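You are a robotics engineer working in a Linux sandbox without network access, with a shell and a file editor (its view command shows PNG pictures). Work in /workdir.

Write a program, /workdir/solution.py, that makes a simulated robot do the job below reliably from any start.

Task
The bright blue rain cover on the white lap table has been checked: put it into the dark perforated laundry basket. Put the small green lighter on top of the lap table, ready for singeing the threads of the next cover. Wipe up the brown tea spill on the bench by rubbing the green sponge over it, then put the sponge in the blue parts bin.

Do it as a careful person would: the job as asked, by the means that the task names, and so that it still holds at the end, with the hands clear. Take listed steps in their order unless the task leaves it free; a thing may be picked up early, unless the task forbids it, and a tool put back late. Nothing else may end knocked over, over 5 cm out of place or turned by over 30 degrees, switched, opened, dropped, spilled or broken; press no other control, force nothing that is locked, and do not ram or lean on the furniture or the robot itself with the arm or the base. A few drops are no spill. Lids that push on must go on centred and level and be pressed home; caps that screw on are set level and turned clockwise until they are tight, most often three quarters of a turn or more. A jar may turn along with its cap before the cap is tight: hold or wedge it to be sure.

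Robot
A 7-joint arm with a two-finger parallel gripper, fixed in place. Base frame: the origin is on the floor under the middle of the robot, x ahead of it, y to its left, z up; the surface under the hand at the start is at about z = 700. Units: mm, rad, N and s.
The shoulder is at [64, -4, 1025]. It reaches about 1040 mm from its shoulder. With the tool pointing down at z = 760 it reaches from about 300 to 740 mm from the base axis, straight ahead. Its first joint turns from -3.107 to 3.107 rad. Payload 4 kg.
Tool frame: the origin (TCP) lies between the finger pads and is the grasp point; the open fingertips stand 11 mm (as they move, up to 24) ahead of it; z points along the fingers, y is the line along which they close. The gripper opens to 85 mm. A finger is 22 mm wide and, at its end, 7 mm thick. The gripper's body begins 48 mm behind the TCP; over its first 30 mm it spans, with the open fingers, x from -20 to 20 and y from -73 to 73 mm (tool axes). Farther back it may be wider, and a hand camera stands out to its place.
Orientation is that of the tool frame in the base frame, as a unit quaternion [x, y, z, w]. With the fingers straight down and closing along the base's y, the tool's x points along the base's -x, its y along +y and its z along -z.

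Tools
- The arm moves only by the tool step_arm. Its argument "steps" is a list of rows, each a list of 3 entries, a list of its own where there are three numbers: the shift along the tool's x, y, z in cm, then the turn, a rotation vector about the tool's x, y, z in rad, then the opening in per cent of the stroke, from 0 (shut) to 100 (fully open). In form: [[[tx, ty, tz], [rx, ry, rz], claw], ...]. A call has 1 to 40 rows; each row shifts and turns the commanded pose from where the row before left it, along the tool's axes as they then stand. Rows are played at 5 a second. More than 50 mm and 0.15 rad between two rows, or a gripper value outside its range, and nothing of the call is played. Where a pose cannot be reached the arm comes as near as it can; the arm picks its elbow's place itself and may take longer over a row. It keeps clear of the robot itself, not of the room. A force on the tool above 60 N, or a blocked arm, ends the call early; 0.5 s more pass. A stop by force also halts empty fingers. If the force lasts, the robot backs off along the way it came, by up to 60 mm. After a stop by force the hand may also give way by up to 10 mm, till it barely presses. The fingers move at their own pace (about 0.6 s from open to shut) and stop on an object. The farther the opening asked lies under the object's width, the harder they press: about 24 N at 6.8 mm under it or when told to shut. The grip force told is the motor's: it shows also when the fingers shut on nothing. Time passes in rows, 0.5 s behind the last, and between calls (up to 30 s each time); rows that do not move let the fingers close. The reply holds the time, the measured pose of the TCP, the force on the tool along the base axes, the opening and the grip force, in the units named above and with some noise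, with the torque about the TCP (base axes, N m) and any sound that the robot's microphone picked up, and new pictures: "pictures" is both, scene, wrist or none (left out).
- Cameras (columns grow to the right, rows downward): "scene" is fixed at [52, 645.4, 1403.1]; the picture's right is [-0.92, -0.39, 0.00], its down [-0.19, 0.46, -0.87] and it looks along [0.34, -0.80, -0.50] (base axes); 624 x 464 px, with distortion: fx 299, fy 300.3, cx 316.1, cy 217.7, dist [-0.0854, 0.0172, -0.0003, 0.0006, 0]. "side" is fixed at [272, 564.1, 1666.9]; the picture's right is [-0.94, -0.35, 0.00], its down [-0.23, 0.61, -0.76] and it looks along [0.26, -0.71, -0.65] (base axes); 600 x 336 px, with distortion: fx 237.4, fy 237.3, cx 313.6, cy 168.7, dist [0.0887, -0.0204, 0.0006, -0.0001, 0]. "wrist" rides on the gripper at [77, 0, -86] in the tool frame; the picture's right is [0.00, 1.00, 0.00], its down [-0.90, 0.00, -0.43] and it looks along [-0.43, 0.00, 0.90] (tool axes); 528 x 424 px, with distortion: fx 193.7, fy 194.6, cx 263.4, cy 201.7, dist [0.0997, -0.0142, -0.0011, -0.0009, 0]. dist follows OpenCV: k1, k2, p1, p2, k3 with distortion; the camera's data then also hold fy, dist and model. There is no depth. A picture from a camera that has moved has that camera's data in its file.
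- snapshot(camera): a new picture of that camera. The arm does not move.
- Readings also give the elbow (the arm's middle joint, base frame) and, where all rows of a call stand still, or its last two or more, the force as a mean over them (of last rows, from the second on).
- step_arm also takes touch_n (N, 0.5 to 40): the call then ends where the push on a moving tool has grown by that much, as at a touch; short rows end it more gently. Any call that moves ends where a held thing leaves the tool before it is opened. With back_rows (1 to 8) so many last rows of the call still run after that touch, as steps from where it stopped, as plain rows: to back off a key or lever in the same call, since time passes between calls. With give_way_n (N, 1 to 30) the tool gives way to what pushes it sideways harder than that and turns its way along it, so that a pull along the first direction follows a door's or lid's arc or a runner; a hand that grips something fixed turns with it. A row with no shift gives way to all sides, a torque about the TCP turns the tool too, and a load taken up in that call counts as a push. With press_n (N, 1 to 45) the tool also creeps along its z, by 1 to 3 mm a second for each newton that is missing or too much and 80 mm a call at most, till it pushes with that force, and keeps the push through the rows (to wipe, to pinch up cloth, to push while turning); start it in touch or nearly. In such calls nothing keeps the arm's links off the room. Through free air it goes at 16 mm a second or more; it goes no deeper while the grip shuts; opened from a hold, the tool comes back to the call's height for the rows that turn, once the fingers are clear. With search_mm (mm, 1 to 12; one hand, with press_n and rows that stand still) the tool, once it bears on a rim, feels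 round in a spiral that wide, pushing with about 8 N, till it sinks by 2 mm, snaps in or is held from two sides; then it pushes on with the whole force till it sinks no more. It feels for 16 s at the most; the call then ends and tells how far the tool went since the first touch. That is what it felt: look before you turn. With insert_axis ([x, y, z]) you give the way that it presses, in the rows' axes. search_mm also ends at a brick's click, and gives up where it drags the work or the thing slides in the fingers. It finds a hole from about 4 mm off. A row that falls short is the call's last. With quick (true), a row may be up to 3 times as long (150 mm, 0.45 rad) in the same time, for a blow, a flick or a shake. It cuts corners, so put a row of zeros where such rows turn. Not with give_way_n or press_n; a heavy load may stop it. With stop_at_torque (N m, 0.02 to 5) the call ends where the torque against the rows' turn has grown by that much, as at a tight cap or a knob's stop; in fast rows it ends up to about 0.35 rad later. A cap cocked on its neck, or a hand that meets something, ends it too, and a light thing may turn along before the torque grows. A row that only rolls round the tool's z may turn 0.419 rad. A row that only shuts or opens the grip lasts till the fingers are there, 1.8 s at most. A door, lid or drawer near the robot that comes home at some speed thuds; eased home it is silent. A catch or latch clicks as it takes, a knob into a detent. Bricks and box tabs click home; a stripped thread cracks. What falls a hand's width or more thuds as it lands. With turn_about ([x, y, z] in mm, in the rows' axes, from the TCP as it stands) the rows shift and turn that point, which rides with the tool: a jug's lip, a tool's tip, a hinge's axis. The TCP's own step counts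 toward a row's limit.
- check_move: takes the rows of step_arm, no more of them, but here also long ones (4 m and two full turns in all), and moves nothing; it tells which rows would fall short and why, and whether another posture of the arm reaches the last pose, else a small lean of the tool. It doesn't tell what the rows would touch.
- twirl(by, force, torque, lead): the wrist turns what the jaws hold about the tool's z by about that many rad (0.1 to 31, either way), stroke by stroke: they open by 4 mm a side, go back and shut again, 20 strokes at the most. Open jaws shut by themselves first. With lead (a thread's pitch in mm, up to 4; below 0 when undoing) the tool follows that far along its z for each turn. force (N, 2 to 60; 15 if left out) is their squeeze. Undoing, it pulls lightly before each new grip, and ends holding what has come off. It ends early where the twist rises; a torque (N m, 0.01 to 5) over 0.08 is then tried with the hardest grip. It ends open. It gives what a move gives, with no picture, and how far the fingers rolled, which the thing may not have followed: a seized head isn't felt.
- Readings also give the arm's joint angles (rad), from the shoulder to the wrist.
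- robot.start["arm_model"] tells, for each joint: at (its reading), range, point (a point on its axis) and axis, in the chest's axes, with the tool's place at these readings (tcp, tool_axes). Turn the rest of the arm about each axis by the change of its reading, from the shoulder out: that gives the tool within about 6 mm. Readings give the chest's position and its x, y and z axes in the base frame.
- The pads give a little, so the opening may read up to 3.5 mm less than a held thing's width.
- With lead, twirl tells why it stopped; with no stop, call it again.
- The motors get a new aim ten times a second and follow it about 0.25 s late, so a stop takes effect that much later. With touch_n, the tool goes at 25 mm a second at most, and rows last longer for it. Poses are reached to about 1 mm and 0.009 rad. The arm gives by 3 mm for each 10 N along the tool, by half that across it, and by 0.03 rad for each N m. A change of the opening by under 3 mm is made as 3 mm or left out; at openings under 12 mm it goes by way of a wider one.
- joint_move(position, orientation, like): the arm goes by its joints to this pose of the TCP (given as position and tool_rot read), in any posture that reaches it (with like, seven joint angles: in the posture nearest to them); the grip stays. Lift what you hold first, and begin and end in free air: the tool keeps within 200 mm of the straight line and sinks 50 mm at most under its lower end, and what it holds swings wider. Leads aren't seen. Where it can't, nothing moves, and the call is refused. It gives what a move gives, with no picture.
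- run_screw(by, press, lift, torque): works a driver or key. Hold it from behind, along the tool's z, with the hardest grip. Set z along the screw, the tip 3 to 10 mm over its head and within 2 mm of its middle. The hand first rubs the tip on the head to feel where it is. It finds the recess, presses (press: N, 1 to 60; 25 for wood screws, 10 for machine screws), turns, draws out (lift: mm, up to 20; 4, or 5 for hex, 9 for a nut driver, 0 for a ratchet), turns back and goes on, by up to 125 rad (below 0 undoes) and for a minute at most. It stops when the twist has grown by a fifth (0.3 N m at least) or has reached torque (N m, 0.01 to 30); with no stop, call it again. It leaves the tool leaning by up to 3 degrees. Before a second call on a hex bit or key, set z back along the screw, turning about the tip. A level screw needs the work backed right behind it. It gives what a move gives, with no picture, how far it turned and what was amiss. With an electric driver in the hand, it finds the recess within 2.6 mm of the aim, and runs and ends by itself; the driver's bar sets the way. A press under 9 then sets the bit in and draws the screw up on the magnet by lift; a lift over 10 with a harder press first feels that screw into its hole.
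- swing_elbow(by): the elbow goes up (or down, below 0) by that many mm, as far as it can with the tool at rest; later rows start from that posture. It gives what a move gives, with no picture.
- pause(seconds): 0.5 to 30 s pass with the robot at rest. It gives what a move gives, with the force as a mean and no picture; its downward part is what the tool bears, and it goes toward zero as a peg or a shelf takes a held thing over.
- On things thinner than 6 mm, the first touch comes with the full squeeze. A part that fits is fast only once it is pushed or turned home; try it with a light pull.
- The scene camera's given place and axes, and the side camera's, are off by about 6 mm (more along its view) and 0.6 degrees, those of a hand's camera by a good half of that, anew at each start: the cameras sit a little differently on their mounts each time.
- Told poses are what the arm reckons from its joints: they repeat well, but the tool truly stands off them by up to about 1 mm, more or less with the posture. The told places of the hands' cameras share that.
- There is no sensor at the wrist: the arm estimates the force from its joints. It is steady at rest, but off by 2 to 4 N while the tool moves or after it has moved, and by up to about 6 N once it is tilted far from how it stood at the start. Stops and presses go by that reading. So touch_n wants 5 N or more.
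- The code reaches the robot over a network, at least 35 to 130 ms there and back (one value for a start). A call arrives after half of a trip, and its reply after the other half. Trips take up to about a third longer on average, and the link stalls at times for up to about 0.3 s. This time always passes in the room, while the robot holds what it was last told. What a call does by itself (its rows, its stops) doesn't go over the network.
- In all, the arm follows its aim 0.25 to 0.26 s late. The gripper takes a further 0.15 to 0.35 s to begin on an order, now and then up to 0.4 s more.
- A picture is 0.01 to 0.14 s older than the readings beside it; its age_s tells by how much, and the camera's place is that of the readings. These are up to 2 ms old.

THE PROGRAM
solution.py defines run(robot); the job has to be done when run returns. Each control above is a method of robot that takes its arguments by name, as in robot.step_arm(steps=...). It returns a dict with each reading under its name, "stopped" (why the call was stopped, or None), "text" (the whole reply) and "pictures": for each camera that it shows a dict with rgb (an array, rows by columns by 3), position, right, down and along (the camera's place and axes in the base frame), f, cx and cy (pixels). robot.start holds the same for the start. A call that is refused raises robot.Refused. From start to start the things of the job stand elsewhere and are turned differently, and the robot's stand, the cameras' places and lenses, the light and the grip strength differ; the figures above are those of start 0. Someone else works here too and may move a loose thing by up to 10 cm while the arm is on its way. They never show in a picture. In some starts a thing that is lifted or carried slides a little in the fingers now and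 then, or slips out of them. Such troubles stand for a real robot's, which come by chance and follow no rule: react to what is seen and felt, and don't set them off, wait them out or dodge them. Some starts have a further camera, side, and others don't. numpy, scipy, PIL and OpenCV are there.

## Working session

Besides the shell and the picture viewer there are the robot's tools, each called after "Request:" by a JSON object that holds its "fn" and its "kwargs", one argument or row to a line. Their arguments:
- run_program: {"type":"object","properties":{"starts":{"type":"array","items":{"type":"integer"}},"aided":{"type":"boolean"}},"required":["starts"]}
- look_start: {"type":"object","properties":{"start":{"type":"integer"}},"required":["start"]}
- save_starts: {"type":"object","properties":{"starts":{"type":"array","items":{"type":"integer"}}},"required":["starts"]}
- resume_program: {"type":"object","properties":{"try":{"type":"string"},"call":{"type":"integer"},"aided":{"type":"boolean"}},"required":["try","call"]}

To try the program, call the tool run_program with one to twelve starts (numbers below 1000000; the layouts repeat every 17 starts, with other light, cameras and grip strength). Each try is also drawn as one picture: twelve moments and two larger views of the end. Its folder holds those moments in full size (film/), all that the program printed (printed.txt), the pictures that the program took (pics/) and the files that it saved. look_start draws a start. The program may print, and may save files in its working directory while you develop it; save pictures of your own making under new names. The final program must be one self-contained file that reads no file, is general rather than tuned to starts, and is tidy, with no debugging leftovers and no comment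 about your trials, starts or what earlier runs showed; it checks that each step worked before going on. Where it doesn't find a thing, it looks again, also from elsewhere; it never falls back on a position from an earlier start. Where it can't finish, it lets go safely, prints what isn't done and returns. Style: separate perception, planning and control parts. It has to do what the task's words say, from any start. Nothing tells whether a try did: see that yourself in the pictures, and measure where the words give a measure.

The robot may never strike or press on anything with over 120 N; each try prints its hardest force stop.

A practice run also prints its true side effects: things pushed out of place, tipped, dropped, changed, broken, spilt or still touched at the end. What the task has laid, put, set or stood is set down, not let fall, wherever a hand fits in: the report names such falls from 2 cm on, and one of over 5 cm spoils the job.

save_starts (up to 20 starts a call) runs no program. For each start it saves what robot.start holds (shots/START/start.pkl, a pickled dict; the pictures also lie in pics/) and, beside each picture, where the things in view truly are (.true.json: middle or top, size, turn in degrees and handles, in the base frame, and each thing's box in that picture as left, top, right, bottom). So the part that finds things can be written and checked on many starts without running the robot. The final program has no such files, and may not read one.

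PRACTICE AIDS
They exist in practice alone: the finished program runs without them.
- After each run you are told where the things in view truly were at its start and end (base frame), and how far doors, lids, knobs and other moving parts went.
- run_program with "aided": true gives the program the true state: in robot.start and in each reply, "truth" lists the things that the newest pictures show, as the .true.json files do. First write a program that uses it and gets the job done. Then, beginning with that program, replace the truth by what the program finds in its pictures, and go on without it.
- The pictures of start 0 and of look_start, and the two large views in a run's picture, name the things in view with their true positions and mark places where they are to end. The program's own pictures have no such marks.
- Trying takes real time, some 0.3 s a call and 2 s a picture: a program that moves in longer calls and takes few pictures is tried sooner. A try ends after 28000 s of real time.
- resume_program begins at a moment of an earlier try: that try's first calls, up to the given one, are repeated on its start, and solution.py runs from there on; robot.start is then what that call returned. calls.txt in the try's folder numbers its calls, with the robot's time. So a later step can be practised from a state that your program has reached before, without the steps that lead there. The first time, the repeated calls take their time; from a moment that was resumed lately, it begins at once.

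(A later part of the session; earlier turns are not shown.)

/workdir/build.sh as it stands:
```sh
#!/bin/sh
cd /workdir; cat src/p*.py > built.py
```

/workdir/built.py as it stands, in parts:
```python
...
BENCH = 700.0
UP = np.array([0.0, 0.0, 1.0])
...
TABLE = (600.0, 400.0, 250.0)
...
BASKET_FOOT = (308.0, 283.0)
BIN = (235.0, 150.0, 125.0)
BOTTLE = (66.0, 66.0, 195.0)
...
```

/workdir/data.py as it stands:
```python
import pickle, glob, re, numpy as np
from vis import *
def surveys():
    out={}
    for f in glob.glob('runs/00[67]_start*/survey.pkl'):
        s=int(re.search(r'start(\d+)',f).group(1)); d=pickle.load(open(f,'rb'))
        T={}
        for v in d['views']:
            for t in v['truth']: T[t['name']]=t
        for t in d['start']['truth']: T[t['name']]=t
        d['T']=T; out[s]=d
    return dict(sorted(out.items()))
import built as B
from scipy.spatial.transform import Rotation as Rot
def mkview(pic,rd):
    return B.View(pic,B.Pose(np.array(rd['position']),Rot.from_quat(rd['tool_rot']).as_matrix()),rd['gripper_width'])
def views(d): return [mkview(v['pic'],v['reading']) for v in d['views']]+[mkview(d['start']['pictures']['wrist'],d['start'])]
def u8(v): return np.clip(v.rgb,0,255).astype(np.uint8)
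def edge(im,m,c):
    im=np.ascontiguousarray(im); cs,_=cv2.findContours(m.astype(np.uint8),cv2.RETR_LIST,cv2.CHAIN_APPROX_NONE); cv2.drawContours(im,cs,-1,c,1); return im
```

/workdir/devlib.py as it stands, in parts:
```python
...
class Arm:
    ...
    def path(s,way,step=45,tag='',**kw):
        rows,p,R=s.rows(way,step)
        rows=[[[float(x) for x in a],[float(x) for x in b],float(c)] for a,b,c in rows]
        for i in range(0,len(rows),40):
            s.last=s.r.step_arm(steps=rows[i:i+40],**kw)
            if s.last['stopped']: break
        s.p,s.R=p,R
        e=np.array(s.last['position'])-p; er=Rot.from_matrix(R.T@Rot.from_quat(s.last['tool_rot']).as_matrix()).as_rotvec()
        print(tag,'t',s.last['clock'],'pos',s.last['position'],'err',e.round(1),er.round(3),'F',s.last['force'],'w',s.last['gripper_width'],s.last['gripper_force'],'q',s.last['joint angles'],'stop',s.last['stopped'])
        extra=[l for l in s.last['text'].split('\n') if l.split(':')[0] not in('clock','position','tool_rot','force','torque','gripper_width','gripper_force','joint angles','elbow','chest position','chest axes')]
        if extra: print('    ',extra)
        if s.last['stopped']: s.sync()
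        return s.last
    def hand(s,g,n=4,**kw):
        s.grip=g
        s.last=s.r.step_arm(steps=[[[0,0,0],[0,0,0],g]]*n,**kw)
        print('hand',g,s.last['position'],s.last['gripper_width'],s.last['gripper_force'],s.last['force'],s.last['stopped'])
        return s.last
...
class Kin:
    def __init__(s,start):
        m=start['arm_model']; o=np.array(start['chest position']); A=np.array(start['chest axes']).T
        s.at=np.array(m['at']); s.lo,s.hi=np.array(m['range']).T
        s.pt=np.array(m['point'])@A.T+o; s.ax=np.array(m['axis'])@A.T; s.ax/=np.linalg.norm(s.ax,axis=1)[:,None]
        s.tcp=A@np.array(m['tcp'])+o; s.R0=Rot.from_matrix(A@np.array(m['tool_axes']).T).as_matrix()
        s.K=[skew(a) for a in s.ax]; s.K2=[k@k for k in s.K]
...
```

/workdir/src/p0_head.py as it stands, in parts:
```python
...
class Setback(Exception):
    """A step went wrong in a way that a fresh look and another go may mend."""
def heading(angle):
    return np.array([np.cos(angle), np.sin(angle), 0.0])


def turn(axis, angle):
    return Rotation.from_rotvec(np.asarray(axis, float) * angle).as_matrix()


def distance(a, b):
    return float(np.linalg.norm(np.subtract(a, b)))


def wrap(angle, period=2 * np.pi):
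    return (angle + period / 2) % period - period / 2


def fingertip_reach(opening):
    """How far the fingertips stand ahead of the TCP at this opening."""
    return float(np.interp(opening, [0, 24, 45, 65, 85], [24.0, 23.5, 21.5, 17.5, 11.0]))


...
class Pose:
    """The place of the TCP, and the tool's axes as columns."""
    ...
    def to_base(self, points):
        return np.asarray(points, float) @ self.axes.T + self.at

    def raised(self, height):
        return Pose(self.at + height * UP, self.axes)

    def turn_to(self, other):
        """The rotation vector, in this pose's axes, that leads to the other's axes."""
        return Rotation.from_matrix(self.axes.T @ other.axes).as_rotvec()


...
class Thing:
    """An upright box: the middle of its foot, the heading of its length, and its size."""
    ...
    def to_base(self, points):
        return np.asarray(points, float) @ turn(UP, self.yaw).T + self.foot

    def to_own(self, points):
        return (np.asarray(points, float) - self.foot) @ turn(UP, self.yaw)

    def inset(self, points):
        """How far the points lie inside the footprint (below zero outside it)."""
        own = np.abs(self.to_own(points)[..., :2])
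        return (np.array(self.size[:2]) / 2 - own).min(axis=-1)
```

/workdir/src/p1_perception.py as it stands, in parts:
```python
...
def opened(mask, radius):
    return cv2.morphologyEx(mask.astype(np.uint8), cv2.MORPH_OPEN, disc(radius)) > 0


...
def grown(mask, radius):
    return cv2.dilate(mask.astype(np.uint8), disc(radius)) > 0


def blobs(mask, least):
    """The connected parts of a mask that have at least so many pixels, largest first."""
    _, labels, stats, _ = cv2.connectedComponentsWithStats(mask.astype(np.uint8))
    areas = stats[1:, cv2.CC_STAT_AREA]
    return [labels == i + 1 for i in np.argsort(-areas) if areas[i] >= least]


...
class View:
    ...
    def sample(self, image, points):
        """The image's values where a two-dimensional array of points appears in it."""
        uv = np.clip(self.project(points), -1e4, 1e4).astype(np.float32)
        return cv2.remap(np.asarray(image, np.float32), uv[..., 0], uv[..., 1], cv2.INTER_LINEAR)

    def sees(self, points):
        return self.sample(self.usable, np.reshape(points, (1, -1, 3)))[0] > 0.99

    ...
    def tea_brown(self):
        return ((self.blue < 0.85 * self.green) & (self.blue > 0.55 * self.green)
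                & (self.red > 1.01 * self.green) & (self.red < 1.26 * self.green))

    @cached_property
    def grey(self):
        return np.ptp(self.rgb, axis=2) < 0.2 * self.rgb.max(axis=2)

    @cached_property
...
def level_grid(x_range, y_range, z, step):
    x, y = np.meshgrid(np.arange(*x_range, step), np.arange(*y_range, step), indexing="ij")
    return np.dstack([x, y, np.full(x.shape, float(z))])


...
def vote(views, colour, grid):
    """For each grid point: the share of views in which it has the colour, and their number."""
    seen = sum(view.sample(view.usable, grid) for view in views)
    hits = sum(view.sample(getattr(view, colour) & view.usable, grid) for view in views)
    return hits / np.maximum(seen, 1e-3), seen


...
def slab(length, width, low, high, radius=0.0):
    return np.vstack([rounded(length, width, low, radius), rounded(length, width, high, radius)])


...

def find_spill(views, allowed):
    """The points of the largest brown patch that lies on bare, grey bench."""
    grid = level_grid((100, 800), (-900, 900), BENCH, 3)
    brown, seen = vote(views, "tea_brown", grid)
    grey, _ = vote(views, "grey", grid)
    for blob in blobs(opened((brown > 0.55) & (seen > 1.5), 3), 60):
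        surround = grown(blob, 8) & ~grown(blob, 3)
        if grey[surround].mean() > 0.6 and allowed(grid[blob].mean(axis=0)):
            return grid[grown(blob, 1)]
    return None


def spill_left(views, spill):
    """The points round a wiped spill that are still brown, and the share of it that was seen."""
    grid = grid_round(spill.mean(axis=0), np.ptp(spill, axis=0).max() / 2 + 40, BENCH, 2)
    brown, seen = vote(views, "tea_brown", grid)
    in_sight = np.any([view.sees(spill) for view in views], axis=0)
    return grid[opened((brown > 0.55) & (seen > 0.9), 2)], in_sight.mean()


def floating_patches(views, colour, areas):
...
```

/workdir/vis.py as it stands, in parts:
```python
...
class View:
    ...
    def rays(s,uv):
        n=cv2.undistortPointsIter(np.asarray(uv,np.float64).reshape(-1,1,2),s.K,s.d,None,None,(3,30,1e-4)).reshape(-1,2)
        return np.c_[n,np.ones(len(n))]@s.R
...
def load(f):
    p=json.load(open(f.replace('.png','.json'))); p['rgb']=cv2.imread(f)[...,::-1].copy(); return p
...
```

View /workdir/v/a.png

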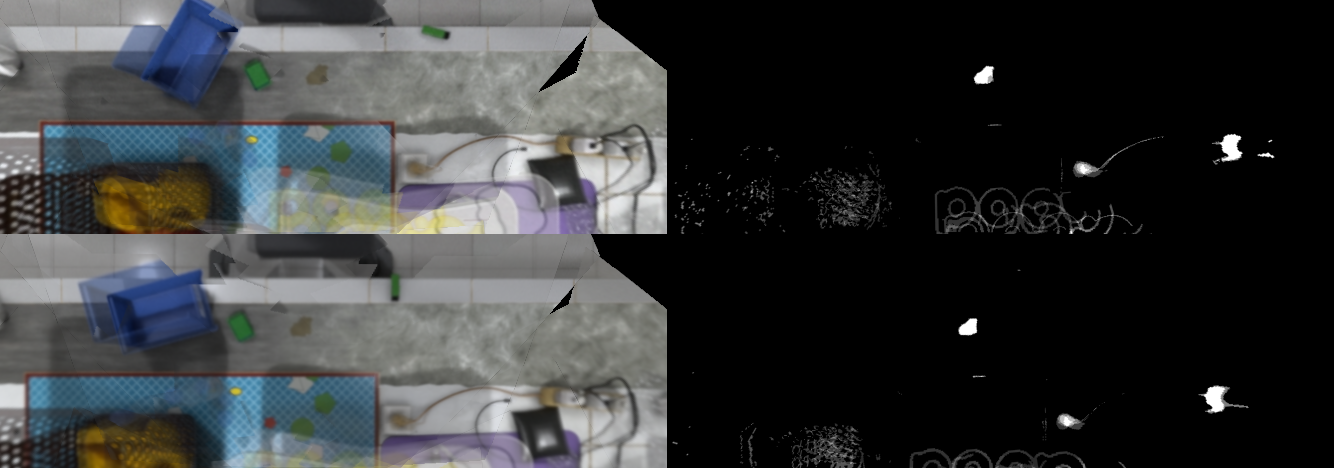

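```bash
cd /workdir; python - <<'E'
p='src/p1_perception.py'; s=open(p).read()
s=s.replace('''        return ((self.blue < 0.85 * self.green) & (self.blue > 0.55 * self.green)
                & (self.red > 1.01 * self.green) & (self.red < 1.26 * self.green))

    @cached_property
    def grey(self):
        return np.ptp(self.rgb, axis=2) < 0.2 * self.rgb.max(axis=2)
''','''        return ((self.red - self.blue > 0.16 * self.green) & (self.blue > 0.55 * self.green)
                & (self.red > self.green) & (self.red < 1.26 * self.green))
''')
a=s.index("def find_spill"); b=s.index("def spill_left")
s=s[:a]+'''def find_spill(views, allowed):
    """The points of the brown patch that looks most like tea: flat, and on bare bench."""
    grid = level_grid((100, 800), (-900, 900), BENCH, 3)
    brown, seen = vote(views, "tea_brown", grid)

    def oddness(blob):
        surround = grown(blob, 8) & ~grown(blob, 3)
        view = max(views, key=lambda view: view.sees(grid[blob | surround]).mean())
        inner, outer = (view.sample(view.rgb, grid[part][None])[0] for part in (blob, surround))
        unrest = (outer.std(axis=0) / outer.mean(axis=0)).max()
        redness = np.median(inner[:, 0] / inner[:, 1])
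        return unrest / 0.12 + brown[surround].mean() / 0.05 + max(redness - 1.08, 0) / 0.025

    patches = [blob for blob in blobs(opened((brown > 0.55) & (seen > 1.5), 3), 60)
               if allowed(grid[blob].mean(axis=0))]
    best = min(patches, key=oddness, default=None)
    return None if best is None or oddness(best) > 2.5 else grid[grown(best, 1)]


'''+s[b:]
open(p,'w').write(s)
E
cat > src/p2_planning.py <<'E'


# ======================================================================================
# Planning
# ======================================================================================

def hand_axes(yaw, lean=0.0, toward=None):
    """Fingers down with the camera on the side of `yaw`, then leant to point `toward`."""
    down = np.column_stack([heading(yaw), -heading(yaw + np.pi / 2), -UP])
    return leaning(lean, yaw if toward is None else toward) @ down


def leaning(lean, toward):
    return turn(heading(toward - np.pi / 2), lean)


def hand_spheres(opening):
    """Rows of x, y, z and radius in the tool frame: the fingers, and the rest of the hand."""
    half, tip = opening / 2, fingertip_reach(opening)
    finger = [(7, half + 4, tip - 4, 4), (-7, half + 4, tip - 4, 4), (5, half + 6, tip - 18, 7),
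              (-5, half + 6, tip - 18, 7)]
    paired = [(0, half + 13, tip - 40, 14), (0, half / 2 + 33, -52, 20), (0, half / 2 + 28, -82, 20),
              (0, 18, -70, 22), (60, 22, -150, 24)]
    single = [(-40, 0, -100, 23), (52, 0, -105, 16), (82, 0, -100, 23), (0, 0, -112, 40),
              (0, 0, -150, 43), (0, 0, -190, 46), (0, 0, -230, 46), (0, 0, -270, 48)]

    def mirrored(rows):
        return np.vstack([rows, np.array(rows) * [1, -1, 1, 1]])

    return mirrored(finger), np.vstack([mirrored(paired), single])


def outline_distance(own, half, radius):
    """The signed level distance from a rectangle with rounded corners."""
    beyond = np.abs(own[:, :2]) - half + radius
    return np.linalg.norm(np.maximum(beyond, 0), axis=1) + np.minimum(beyond.max(axis=1), 0) - radius


def block_distance(thing, points, radius):
    own = thing.to_own(points)
    level, above = outline_distance(own, np.array(thing.size[:2]) / 2, radius), own[:, 2] - thing.size[2]
    return np.hypot(np.maximum(level, 0), np.maximum(above, 0)) + np.minimum(np.maximum(level, above), 0)


def tub_distance(thing, points, foot, wall, radius):
    """The distance from the walls of an open container that narrows toward its foot."""
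    own = thing.to_own(points)
    height = np.clip(own[:, 2:] / thing.size[2], 0, 1)
    half = (foot + height * np.subtract(thing.size[:2], foot) - wall) / 2
    above = np.maximum(own[:, 2] - thing.size[2] + wall / 2, 0)
    return np.hypot(outline_distance(own, half, radius), above) - wall / 2


@dataclass
class Room:
    """The standing things that the hand has to keep clear of."""
    table: Thing = None
    basket: Thing = None
    bin: Thing = None
    bottle: Thing = None

    def floor_distance(self, points):
        gaps = points[:, 2] - BENCH
        return np.minimum(gaps, block_distance(self.table, points, 40)) if self.table else gaps

    def wall_distance(self, points):
        gaps = [np.full(len(points), np.inf)]
        if self.basket:
            gaps.append(tub_distance(self.basket, points, BASKET_FOOT, 26, 40))
        if self.bin:
            gaps.append(tub_distance(self.bin, points, (BIN[0] - 20, BIN[1] - 8), 6, 0))
        if self.bottle:
            gaps.append(block_distance(self.bottle, points, BOTTLE[0] / 2))
        return np.min(gaps, axis=0)

    def open_bench(self, point):
        """Whether a point lies over a part of the bench that nothing stands on."""
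        covered = any(thing and thing.inset(point) > 0 for thing in (self.table, self.basket, self.bin))
        return 120 < point[0] < 800 and not covered


class Linkage:
    """The arm as two links from the shoulder to the wrist, with the elbow up."""

    ROLL_LIMIT = 2.3

    def __init__(self, start):
        model = start["arm_model"]
        places = np.array([*model["point"], model["tcp"]]) @ np.array(start["chest axes"])
        places += start["chest position"]
        self.shoulder = np.array([places[0, 0], places[0, 1], places[1, 2]])
        self.upper, self.fore, self.hand = (distance(places[i], places[i + 2]) for i in (1, 3, 5))
        folded = model["range"][3][1]
        self.nearest = abs(self.upper + self.fore * np.exp(1j * folded)) + 4
        self.farthest = self.upper + self.fore - 12
        self.bend_limit = model["range"][5][1] - 0.06

    def bearing(self, point):
        return float(np.arctan2(point[1] - self.shoulder[1], point[0] - self.shoulder[0]))

    def radius(self, points):
        return np.linalg.norm((points - self.shoulder)[..., :2], axis=-1)

    def wrist(self, pose):
        return pose.at - self.hand * pose.axes[:, 2]

    def posture(self, pose):
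        """The joint angles and the elbow's place that come nearest to a pose."""
        wrist = self.wrist(pose)
        bearing, span = self.bearing(wrist), distance(wrist, self.shoulder)
        cosine = (span ** 2 - self.upper ** 2 - self.fore ** 2) / (2 * self.upper * self.fore)
        fold = np.arccos(np.clip(cosine, -1, 1))
        pitch = (np.arccos((wrist[2] - self.shoulder[2]) / span)
                 - np.angle(self.upper + self.fore * np.exp(1j * fold)))
        elbow = self.shoulder + self.upper * (np.sin(pitch) * heading(bearing) + np.cos(pitch) * UP)
        bend = np.arccos((wrist - elbow) @ pose.axes[:, 2] / distance(wrist, elbow))
        roll = wrap(np.arctan2(pose.axes[1, 0], pose.axes[0, 0]) - bearing)
        return np.array([bearing, pitch, 0.0, fold, 0.0, bend, roll]), elbow

    def slack(self, pose):
        """How well a pose is within reach, in mm or hundredths of a rad; below zero it is not."""
        angles, _ = self.posture(pose)
        span = distance(self.wrist(pose), self.shoulder)
        return min(span - self.nearest, self.farthest - span,
                   100 * (self.bend_limit - angles[5]), 100 * (self.ROLL_LIMIT - abs(angles[6])))

    def within_reach(self, pose):
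        """The pose, moved toward or away from the robot as far as the arm's length demands."""
        wrist = self.wrist(pose)
        radius, rise = self.radius(wrist), wrist[2] - self.shoulder[2]
        least, most = (np.sqrt(max(span ** 2 - rise ** 2, 0))
                       for span in (self.nearest + 1, self.farthest - 1))
        shift = (np.clip(radius, least, most) - radius) * heading(self.bearing(wrist))
        return Pose(pose.at + shift, pose.axes)

    def swing(self, start, goal):
        """Poses from one to the other, on a curve round the robot and without a full roll."""
        def polar(pose):
            wrist = self.wrist(pose)
            bearing = self.bearing(wrist)
            twist = Pose(wrist, hand_axes(bearing)).turn_to(pose)
            return np.array([bearing, self.radius(wrist), wrist[2], *twist])

        def pose_at(bearing, radius, height, *twist):
            axes = hand_axes(bearing) @ turn(twist, 1.0)
            wrist = self.shoulder * [1, 1, 0] + radius * heading(bearing) + height * UP
            return self.within_reach(Pose(wrist + self.hand * axes[:, 2], axes))

        first, last = polar(start), polar(goal)
        count = 1 + int(max(distance(start.at, goal.at) / 38, np.abs(last - first)[[0, 3, 4, 5]].max() / 0.1))
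        return [pose_at(*values) for values in np.linspace(first, last, count + 1)[1:-1]] + [goal]


@dataclass
class Grip:
    """How a thing is held: the pose in which it was taken, and where it then lay."""
    pose: Pose
    thing: Thing
    opening: float

    def carrying(self, foot, rotation):
        """The pose that has the thing's foot at this place, turned by this rotation."""
        return Pose(foot + rotation @ (self.pose.at - self.thing.foot), rotation @ self.pose.axes)

    def spheres(self, pose):
        """The held thing as spheres in the base frame, with the hand at this pose."""
        length, width, height = self.thing.size
        radius = min(width, height) / 2
        own = slab(length - 2 * radius, width - 2 * radius, radius, height - radius)
        in_hand = (self.thing.to_base(own) - self.pose.at) @ self.pose.axes
        return np.column_stack([pose.to_base(in_hand), np.full(len(own), radius)])


class Dangle:
    """The cover as it hangs from a pinch."""

    LENGTH = 215.0
    opening = 0.0

    def spheres(self, pose):
        middles = pose.at + 30 * pose.axes[:, 2] * [1, 1, 0] - np.outer([70, self.LENGTH - 55], UP)
        return np.column_stack([middles, [55.0, 55.0]])


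class Planner:
    """Chooses hand poses and paths that are within reach and clear of the room."""

    def __init__(self, start):
        self.linkage, self.room = Linkage(start), Room()

    def clearance(self, poses, opening, load=None, landing=False):
        """The least gap between robot and room; when landing, fingers and load may touch a floor."""
        fingers, body = hand_spheres(opening)
        hard, soft = [], []
        for pose in poses:
            forearm = np.linspace(self.linkage.wrist(pose), self.linkage.posture(pose)[1], 6)
            hard += [np.column_stack([pose.to_base(body[:, :3]), body[:, 3]]),
                     np.column_stack([forearm, np.full(6, 52.0)])]
            soft += [np.column_stack([pose.to_base(fingers[:, :3]), fingers[:, 3]])]
            soft += [load.spheres(pose)] if load else []
        everything = np.vstack(hard + soft)
        aloft = np.vstack(hard) if landing else everything
        return min((self.room.wall_distance(everything[:, :3]) - everything[:, 3]).min(),
                   (self.room.floor_distance(aloft[:, :3]) - aloft[:, 3]).min())

    def column(self, pose, height):
        """Poses from this one straight up by a height, as far as the arm's length allows."""
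        steps = np.linspace(0, height, 2 + int(abs(height) / 40))[1:]
        return [pose] + [self.linkage.within_reach(pose.raised(step)) for step in steps]

    def route(self, start, goal, opening, load=None):
        """The lowest path up, across and down that keeps well clear of everything."""
        wanted = min(self.clearance([start, goal], opening, load), 30) - 2
        low, high = sorted([start.at[2], goal.at[2]])
        paths = []
        for level in [low, high] + list(high + np.array([40, 80, 130, 190, 260, 340, 420])):
            up, down = (self.column(pose, max(level - pose.at[2], 0)) for pose in (start, goal))
            across = self.linkage.swing(up[-1], down[-1])
            path = up[1:] + across + down[::-1][1:]
            if min(self.linkage.slack(pose) for pose in across) < -6:
                continue
            near = distance(start.at[:2], goal.at[:2]) < 40 and np.linalg.norm(start.turn_to(goal)) < 0.3
            margin = min(self.clearance(path, opening, load) - wanted,
                         self.clearance(across, opening, load) - (wanted if near else 30))
            if margin >= 0:
                return path
            paths.append((margin, path))
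        margin, path = max(paths, key=lambda entry: entry[0], default=(-np.inf, None))
        if margin < -22 or margin + wanted < 0 < wanted:
            raise Setback("no clear way for the hand")
        return path

    def best(self, options, opening, roomy, load=None, rise=160):
        """Of (pose, cost) options to land at, the one best in reach, clearance and cost."""
        ranked = []
        for pose, cost in options:
            slack = self.linkage.slack(pose)
            if slack >= 0:
                roll = self.linkage.posture(pose)[0][6]
                ranked.append((cost + 1.5 * roll ** 2 + 0.3 * max(15 - slack, 0), pose))
        choice, least = None, np.inf
        for cost, pose in sorted(ranked, key=lambda entry: entry[0]):
            if cost >= least:
                break
            gap = self.clearance(self.column(pose, rise), opening, load, landing=True)
            cost += 2 * max(roomy - gap, 0)
            if gap > 2 and cost < least:
                choice, least = pose, cost
        if choice is None:
            raise Setback("no room for the hand")
        return choice

    def outward(self, radius, bearing, height, lean):
        at = self.linkage.shoulder * [1, 1, 0] + radius * heading(bearing) + height * UP
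        return Pose(at, hand_axes(bearing, lean))

    def survey(self, again=False):
        """High poses that show the bench near the robot, and then all that stands farther out."""
        shift = 1.0 if again else 0.0
        near = [Pose(np.array([x, y - 110 * shift, 1180.0]), hand_axes(0.0, 0.15))
                for x, y in [(300, 420), (390, 30), (310, -360)]]
        far = [self.outward(540, bearing + 0.2 * shift, 1240, 0.8) for bearing in (-0.8, -0.38, 0.05, 0.48)]
        return near + far

    def vantage(self, target, height, aside=0.0):
        """A pose from which the hand camera sees a point from so high over it."""
        bearing = self.linkage.bearing(target)
        at = target + height * UP + aside * heading(bearing + np.pi / 2)
        for lean in np.arange(0.15, 0.95, 0.05):
            back = height * np.tan(lean - 0.15) - 10
            pose = Pose(at - 0.6 * back * heading(bearing), hand_axes(bearing, lean))
            if self.linkage.slack(pose) > 5 or self.linkage.radius(pose.at) < 450:
                break
        return self.linkage.within_reach(pose)

    def hover(self, pose, height):
        return self.linkage.within_reach(pose.raised(height))

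    def grasp(self, box, kind, opening, current):
        """A pose that takes a box across its width, with the fingertips just off the floor."""
        tips = np.array([(x, y * width / 2, fingertip_reach(width)) for x in (-11, 11) for y in (-1, 1)
                         for width in (box.size[1] * max(kind.squeeze, 0.6), opening)])
        options = []
        for yaw, lean, list_, shift in itertools.product(
                (box.yaw, box.yaw + np.pi), np.arange(-0.4, 0.41, 0.1), (0, -0.1, 0.1, -0.2, 0.2),
                (0, -9, 9, -16, 16)):
            axes = leaning(list_, yaw + np.pi / 2) @ hand_axes(yaw, lean)
            middle = box.foot + shift * heading(yaw) - 16 * axes[:, 2] * [1, 1, 0]
            pose = Pose(middle + (kind.tip_gap - (tips @ axes[2]).min()) * UP, axes)
            cost = (25 * abs(lean - kind.lean) + 70 * abs(list_) + 0.6 * abs(shift)
                    + 2 * np.linalg.norm(current.turn_to(pose)))
            options.append((pose, cost))
        return self.best(options, opening, roomy=14)

    def pinch(self, cloth, opening, attempt):
        """A pose that pinches a cloth well inside its edge; each attempt tries another spot."""
        bearing = self.linkage.bearing(cloth.middle)
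        wish = cloth.middle - min(0.45 * cloth.depth.max(), 45) * heading(bearing + 1.3 * attempt)
        inner = cloth.points[cloth.depth > 0.4 * cloth.depth.max()]
        spots = inner[np.argsort(np.linalg.norm(inner - wish, axis=1))[[0, len(inner) // 8, len(inner) // 3]]]
        options = [(Pose(spot, hand_axes(bearing + yaw, lean, bearing)),
                    distance(spot, wish) / 4 + 30 * abs(lean - 0.5) + 5 * abs(yaw))
                   for spot in spots for lean in np.arange(0, 0.91, 0.05) for yaw in (0, -0.7, 0.7, -1.4, 1.4)]
        return self.best(options, opening, roomy=10)

    def into_basket(self, opening):
        """A pose low in the basket, as near to its middle as the arm can get."""
        basket = self.room.basket
        bearing = self.linkage.bearing(basket.foot)
        options = []
        for x, y, height, lean in itertools.product(
                range(-75, 76, 25), range(-75, 76, 25), (135, 150, 170), np.arange(0.2, 0.81, 0.1)):
            pose = Pose(basket.to_base([x, y, height]), hand_axes(bearing, lean))
            options.append((pose, np.hypot(x, y) / 5 + (height - 135) / 1.5 + 10 * lean))
        return self.best(options, opening, roomy=35, rise=320)

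    def onto_table(self, grip):
        """A pose that sets the held thing down near the middle of the lap table."""
        table = self.room.table
        options = []
        for along, across in itertools.product((0, -50, 50, -100, 100), (0, -25, 25, -50, 50)):
            foot = table.to_base([along, across, TABLE[2]])
            bearing = self.linkage.bearing(foot)
            own_yaw = np.arctan2(grip.pose.axes[1, 0], grip.pose.axes[0, 0])
            for yaw, tip in itertools.product(np.arange(-2.0, 2.1, 0.4), np.arange(0, 0.41, 0.05)):
                rotation = leaning(tip, bearing) @ turn(UP, bearing + yaw - own_yaw)
                options.append((grip.carrying(foot + 0.45 * tip * grip.thing.size[0] * UP, rotation),
                                abs(along) / 12 + abs(across) / 8 + 120 * tip))
        return self.best(options, grip.opening + 24, roomy=15, rise=40)

    def into_bin(self, grip, opening):
        """A pose that sets the held thing on the floor of the parts bin."""
        parts_bin = self.room.bin
        options = []
        for along, across, quarter, tip, toward in itertools.product(
                (0, -20, 20), (0, -8, 8, -16, 16, -24, 24), range(4), (0, 0.08, 0.16), range(4)):
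            if tip or not toward:
                yaw = parts_bin.yaw + quarter * np.pi / 2
                own_yaw = np.arctan2(grip.pose.axes[1, 0], grip.pose.axes[0, 0])
                rotation = leaning(tip, yaw + toward * np.pi / 2) @ turn(UP, yaw - own_yaw)
                foot = parts_bin.to_base([along, across, 4 + 0.4 * tip * grip.thing.size[0]])
                options.append((grip.carrying(foot, rotation), abs(along) / 8 + abs(across) / 6 + 50 * tip))
        return self.best(options, opening, roomy=14, load=grip)

    def wipe(self, grip, spill, attempt):
        """Poses that rub the held sponge to and fro over the whole spill, lane by lane."""
        length, width, _ = grip.thing.size
        middle = spill.mean(axis=0)
        bearing = self.linkage.bearing(middle)
        plans = []
        for roll, tip in itertools.product(np.arange(-2.0, 2.1, 0.4), (0, 0.05, 0.1, 0.15, 0.2)):
            own_yaw = np.arctan2(grip.pose.axes[1, 0], grip.pose.axes[0, 0])
            area = Thing(middle, bearing + roll, grip.thing.size)
            rotation = leaning(tip, bearing + np.pi) @ turn(UP, area.yaw - own_yaw)
            own = area.to_own(spill)
            low, high = own.min(axis=0), own.max(axis=0)
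            spread = max((high[0] - low[0] - length) / 2 + 16, 6)
            lanes = (low[0] + high[0]) / 2 + np.linspace(-spread, spread, 2 + int(spread / 20))
            ends = [low[1] - width / 2 - 14, high[1] + width / 2 + 14]
            path = []
            for lane in [*lanes, lanes.mean(), lanes.mean()]:
                path += [grip.carrying(area.to_base([lane, end, 0]), rotation) for end in ends]
                ends.reverse()
            slack = min(self.linkage.slack(pose) for pose in path)
            gap = self.clearance(path + [path[0].raised(60), path[-1].raised(60)], grip.opening, grip, True)
            if slack > 0 and gap > 3:
                cost = 100 * tip + 3 * abs(roll - 0.8 * attempt) + 2 * max(20 - gap, 0) + max(6 - slack, 0)
                plans.append((cost, path))
        if not plans:
            raise Setback("no room to wipe")
        return min(plans, key=lambda plan: plan[0])[1]
E
cat > src/p3_control.py <<'E'


# ======================================================================================
# Control
# ======================================================================================

class Arm:
    """Turns poses into calls to the robot, and keeps its newest reading."""

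    STROKE = 85.0
    TOUCH = 6.0

    def __init__(self, robot):
        self.robot, self.reading = robot, robot.start
        self.asked = min(self.opening, self.STROKE)

    @property
    def pose(self):
        return Pose(np.array(self.reading["position"], float),
                    Rotation.from_quat(self.reading["tool_rot"]).as_matrix())

    @property
    def opening(self):
        return float(self.reading["gripper_width"])

    def row(self, shift=(0, 0, 0), twist=(0, 0, 0)):
        return [[float(x) / 10 for x in shift], [float(x) for x in twist], 100 * self.asked / self.STROKE]

    def rows(self, path, step):
        rows, here = [], self.pose
        for pose in path:
            shift, twist = pose.at - here.at, here.turn_to(pose)
            count = int(np.ceil(max(np.linalg.norm(shift) / step, np.linalg.norm(twist) / 0.14) - 1e-3))
            for i in range(count):
                axes = here.axes @ turn(twist, i / count)
                rows.append(self.row(shift @ axes / count, twist / count))
            here = pose
        return rows

    def play(self, rows, **options):
        """Play rows; tells whether they ended at a touch, and raises at any other stop."""
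        for first in range(0, len(rows), 40):
            self.reading = self.robot.step_arm(steps=rows[first:first + 40], **options)
            stop = self.reading["stopped"]
            if stop and "as much as was asked" in stop:
                return True
            if stop:
                raise Setback(stop.split(";")[0])
        return False

    def follow(self, path, step=45):
        self.play(self.rows(path, step))
        if distance(self.pose.at, path[-1].at) > 12 or np.linalg.norm(self.pose.turn_to(path[-1])) > 0.1:
            raise Setback("the arm fell short of a pose")

    def feel(self, path, tolerance):
        """Creep along a path till something is touched; tells how far its end was still off."""
        for _ in range(4):
            before = self.pose.at
            left = [pose for pose in path[:-1] if pose.at[2] < before[2] - 1] + path[-1:]
            touched = self.play(self.rows(left, 20), touch_n=self.TOUCH)
            remaining = distance(self.pose.at, path[-1].at)
            if not touched or remaining < tolerance or distance(self.pose.at, before) < 6:
                break
        return remaining

    def rub(self, path, force):
        """Follow a level path at the present height, pressing down all the way."""
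        height = self.pose.at[2]
        self.play(self.rows([pose.raised(height - pose.at[2]) for pose in path], 12), press_n=force)

    def grip(self, opening):
        self.asked = float(np.clip(opening, 0, self.STROKE))
        self.play([self.row()] * 3)

    def reposture(self, pose, angles):
        self.reading = self.robot.joint_move(
            position=pose.at.tolist(), orientation=Rotation.from_matrix(pose.axes).as_quat().tolist(),
            like=angles.tolist())

    def picture(self):
        return self.robot.snapshot(camera="wrist")["pictures"]["wrist"]
E
./build.sh; python t10.py | cut -c1-220 | sed 's/array//g; s/np.float64//g' | awk '{print}' | cut -c90-170
```

```text
 ([60., 63.])) bot [-3. -0.] cov [828.  89. 978.] [842.  99. 965.] 95.0 t 0.6 0.2
 ([60., 63.])) bot [-1. -0.] cov [835.  77. 971.] [842.  93. 965.] 95.0 t 0.5 0.1
 ([60., 60.])) bot [-1. -1.] cov [838.  84. 965.] [843.  96. 965.] 95.0 t 0.7 0.2
[57., 54.])) bot [-0. -1.] cov [836.  88. 972.] [846.  99. 965.] 95.0 t 0.6 0.2
 ([60., 63.])) bot [-0.  0.] cov [835.  79. 973.] [844.  95. 965.] 97.0 t 0.5 0.2
 ([60., 63.])) bot [ 1. -0.] cov [844.  86. 961.] [845.  98. 965.] 97.0 t 0.6 0.1
 ([60., 63.])) bot [-1.  0.] cov [842.  86. 962.] [845.  98. 965.] 97.0 t 0.6 0.1
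 ([60., 63.])) bot [ 1. -2.] cov [842.  84. 965.] [845.  94. 965.] 95.0 t 0.5 0.2
 ([57., 60.])) bot [-2. -1.] cov [833.  81. 973.] [842.  95. 965.] 95.0 t 0.5 0.2
0., 63.])) bot [1. 0.] cov [836.  79. 974.] [846.  96. 965.] 95.0 t 0.5 0.1
 ([57., 63.])) bot [ 1. -1.] cov [836.  80. 970.] [843.  94. 965.] 95.0 t 0.5 0.1
[57., 60.])) bot [3. 0.] cov [848.  88. 957.] [847. 100. 965.] 95.0 t 0.6 0.1
 ([60., 60.])) bot [-0.  2.] cov [833.  81. 974.] [843.  97. 965.] 97.0 t 0.6 0.2
[60., 60.])) bot [1. 2.] cov [835.  82. 972.] [843.  97. 965.] 97.0 t 0.5 0.2
[57., 63.])) bot [0. 2.] cov [846.  87. 956.] [845.  99. 965.] 95.0 t 0.7 0.2
 ([60., 57.])) bot [-1. -0.] cov [835.  79. 974.] [845.  97. 965.] 95.0 t 0.6 0.1
 ([60., 60.])) bot [1. 1.] cov [853.  86. 948.] [843.  97. 965.] 93.0 t 0.6 0.1
```

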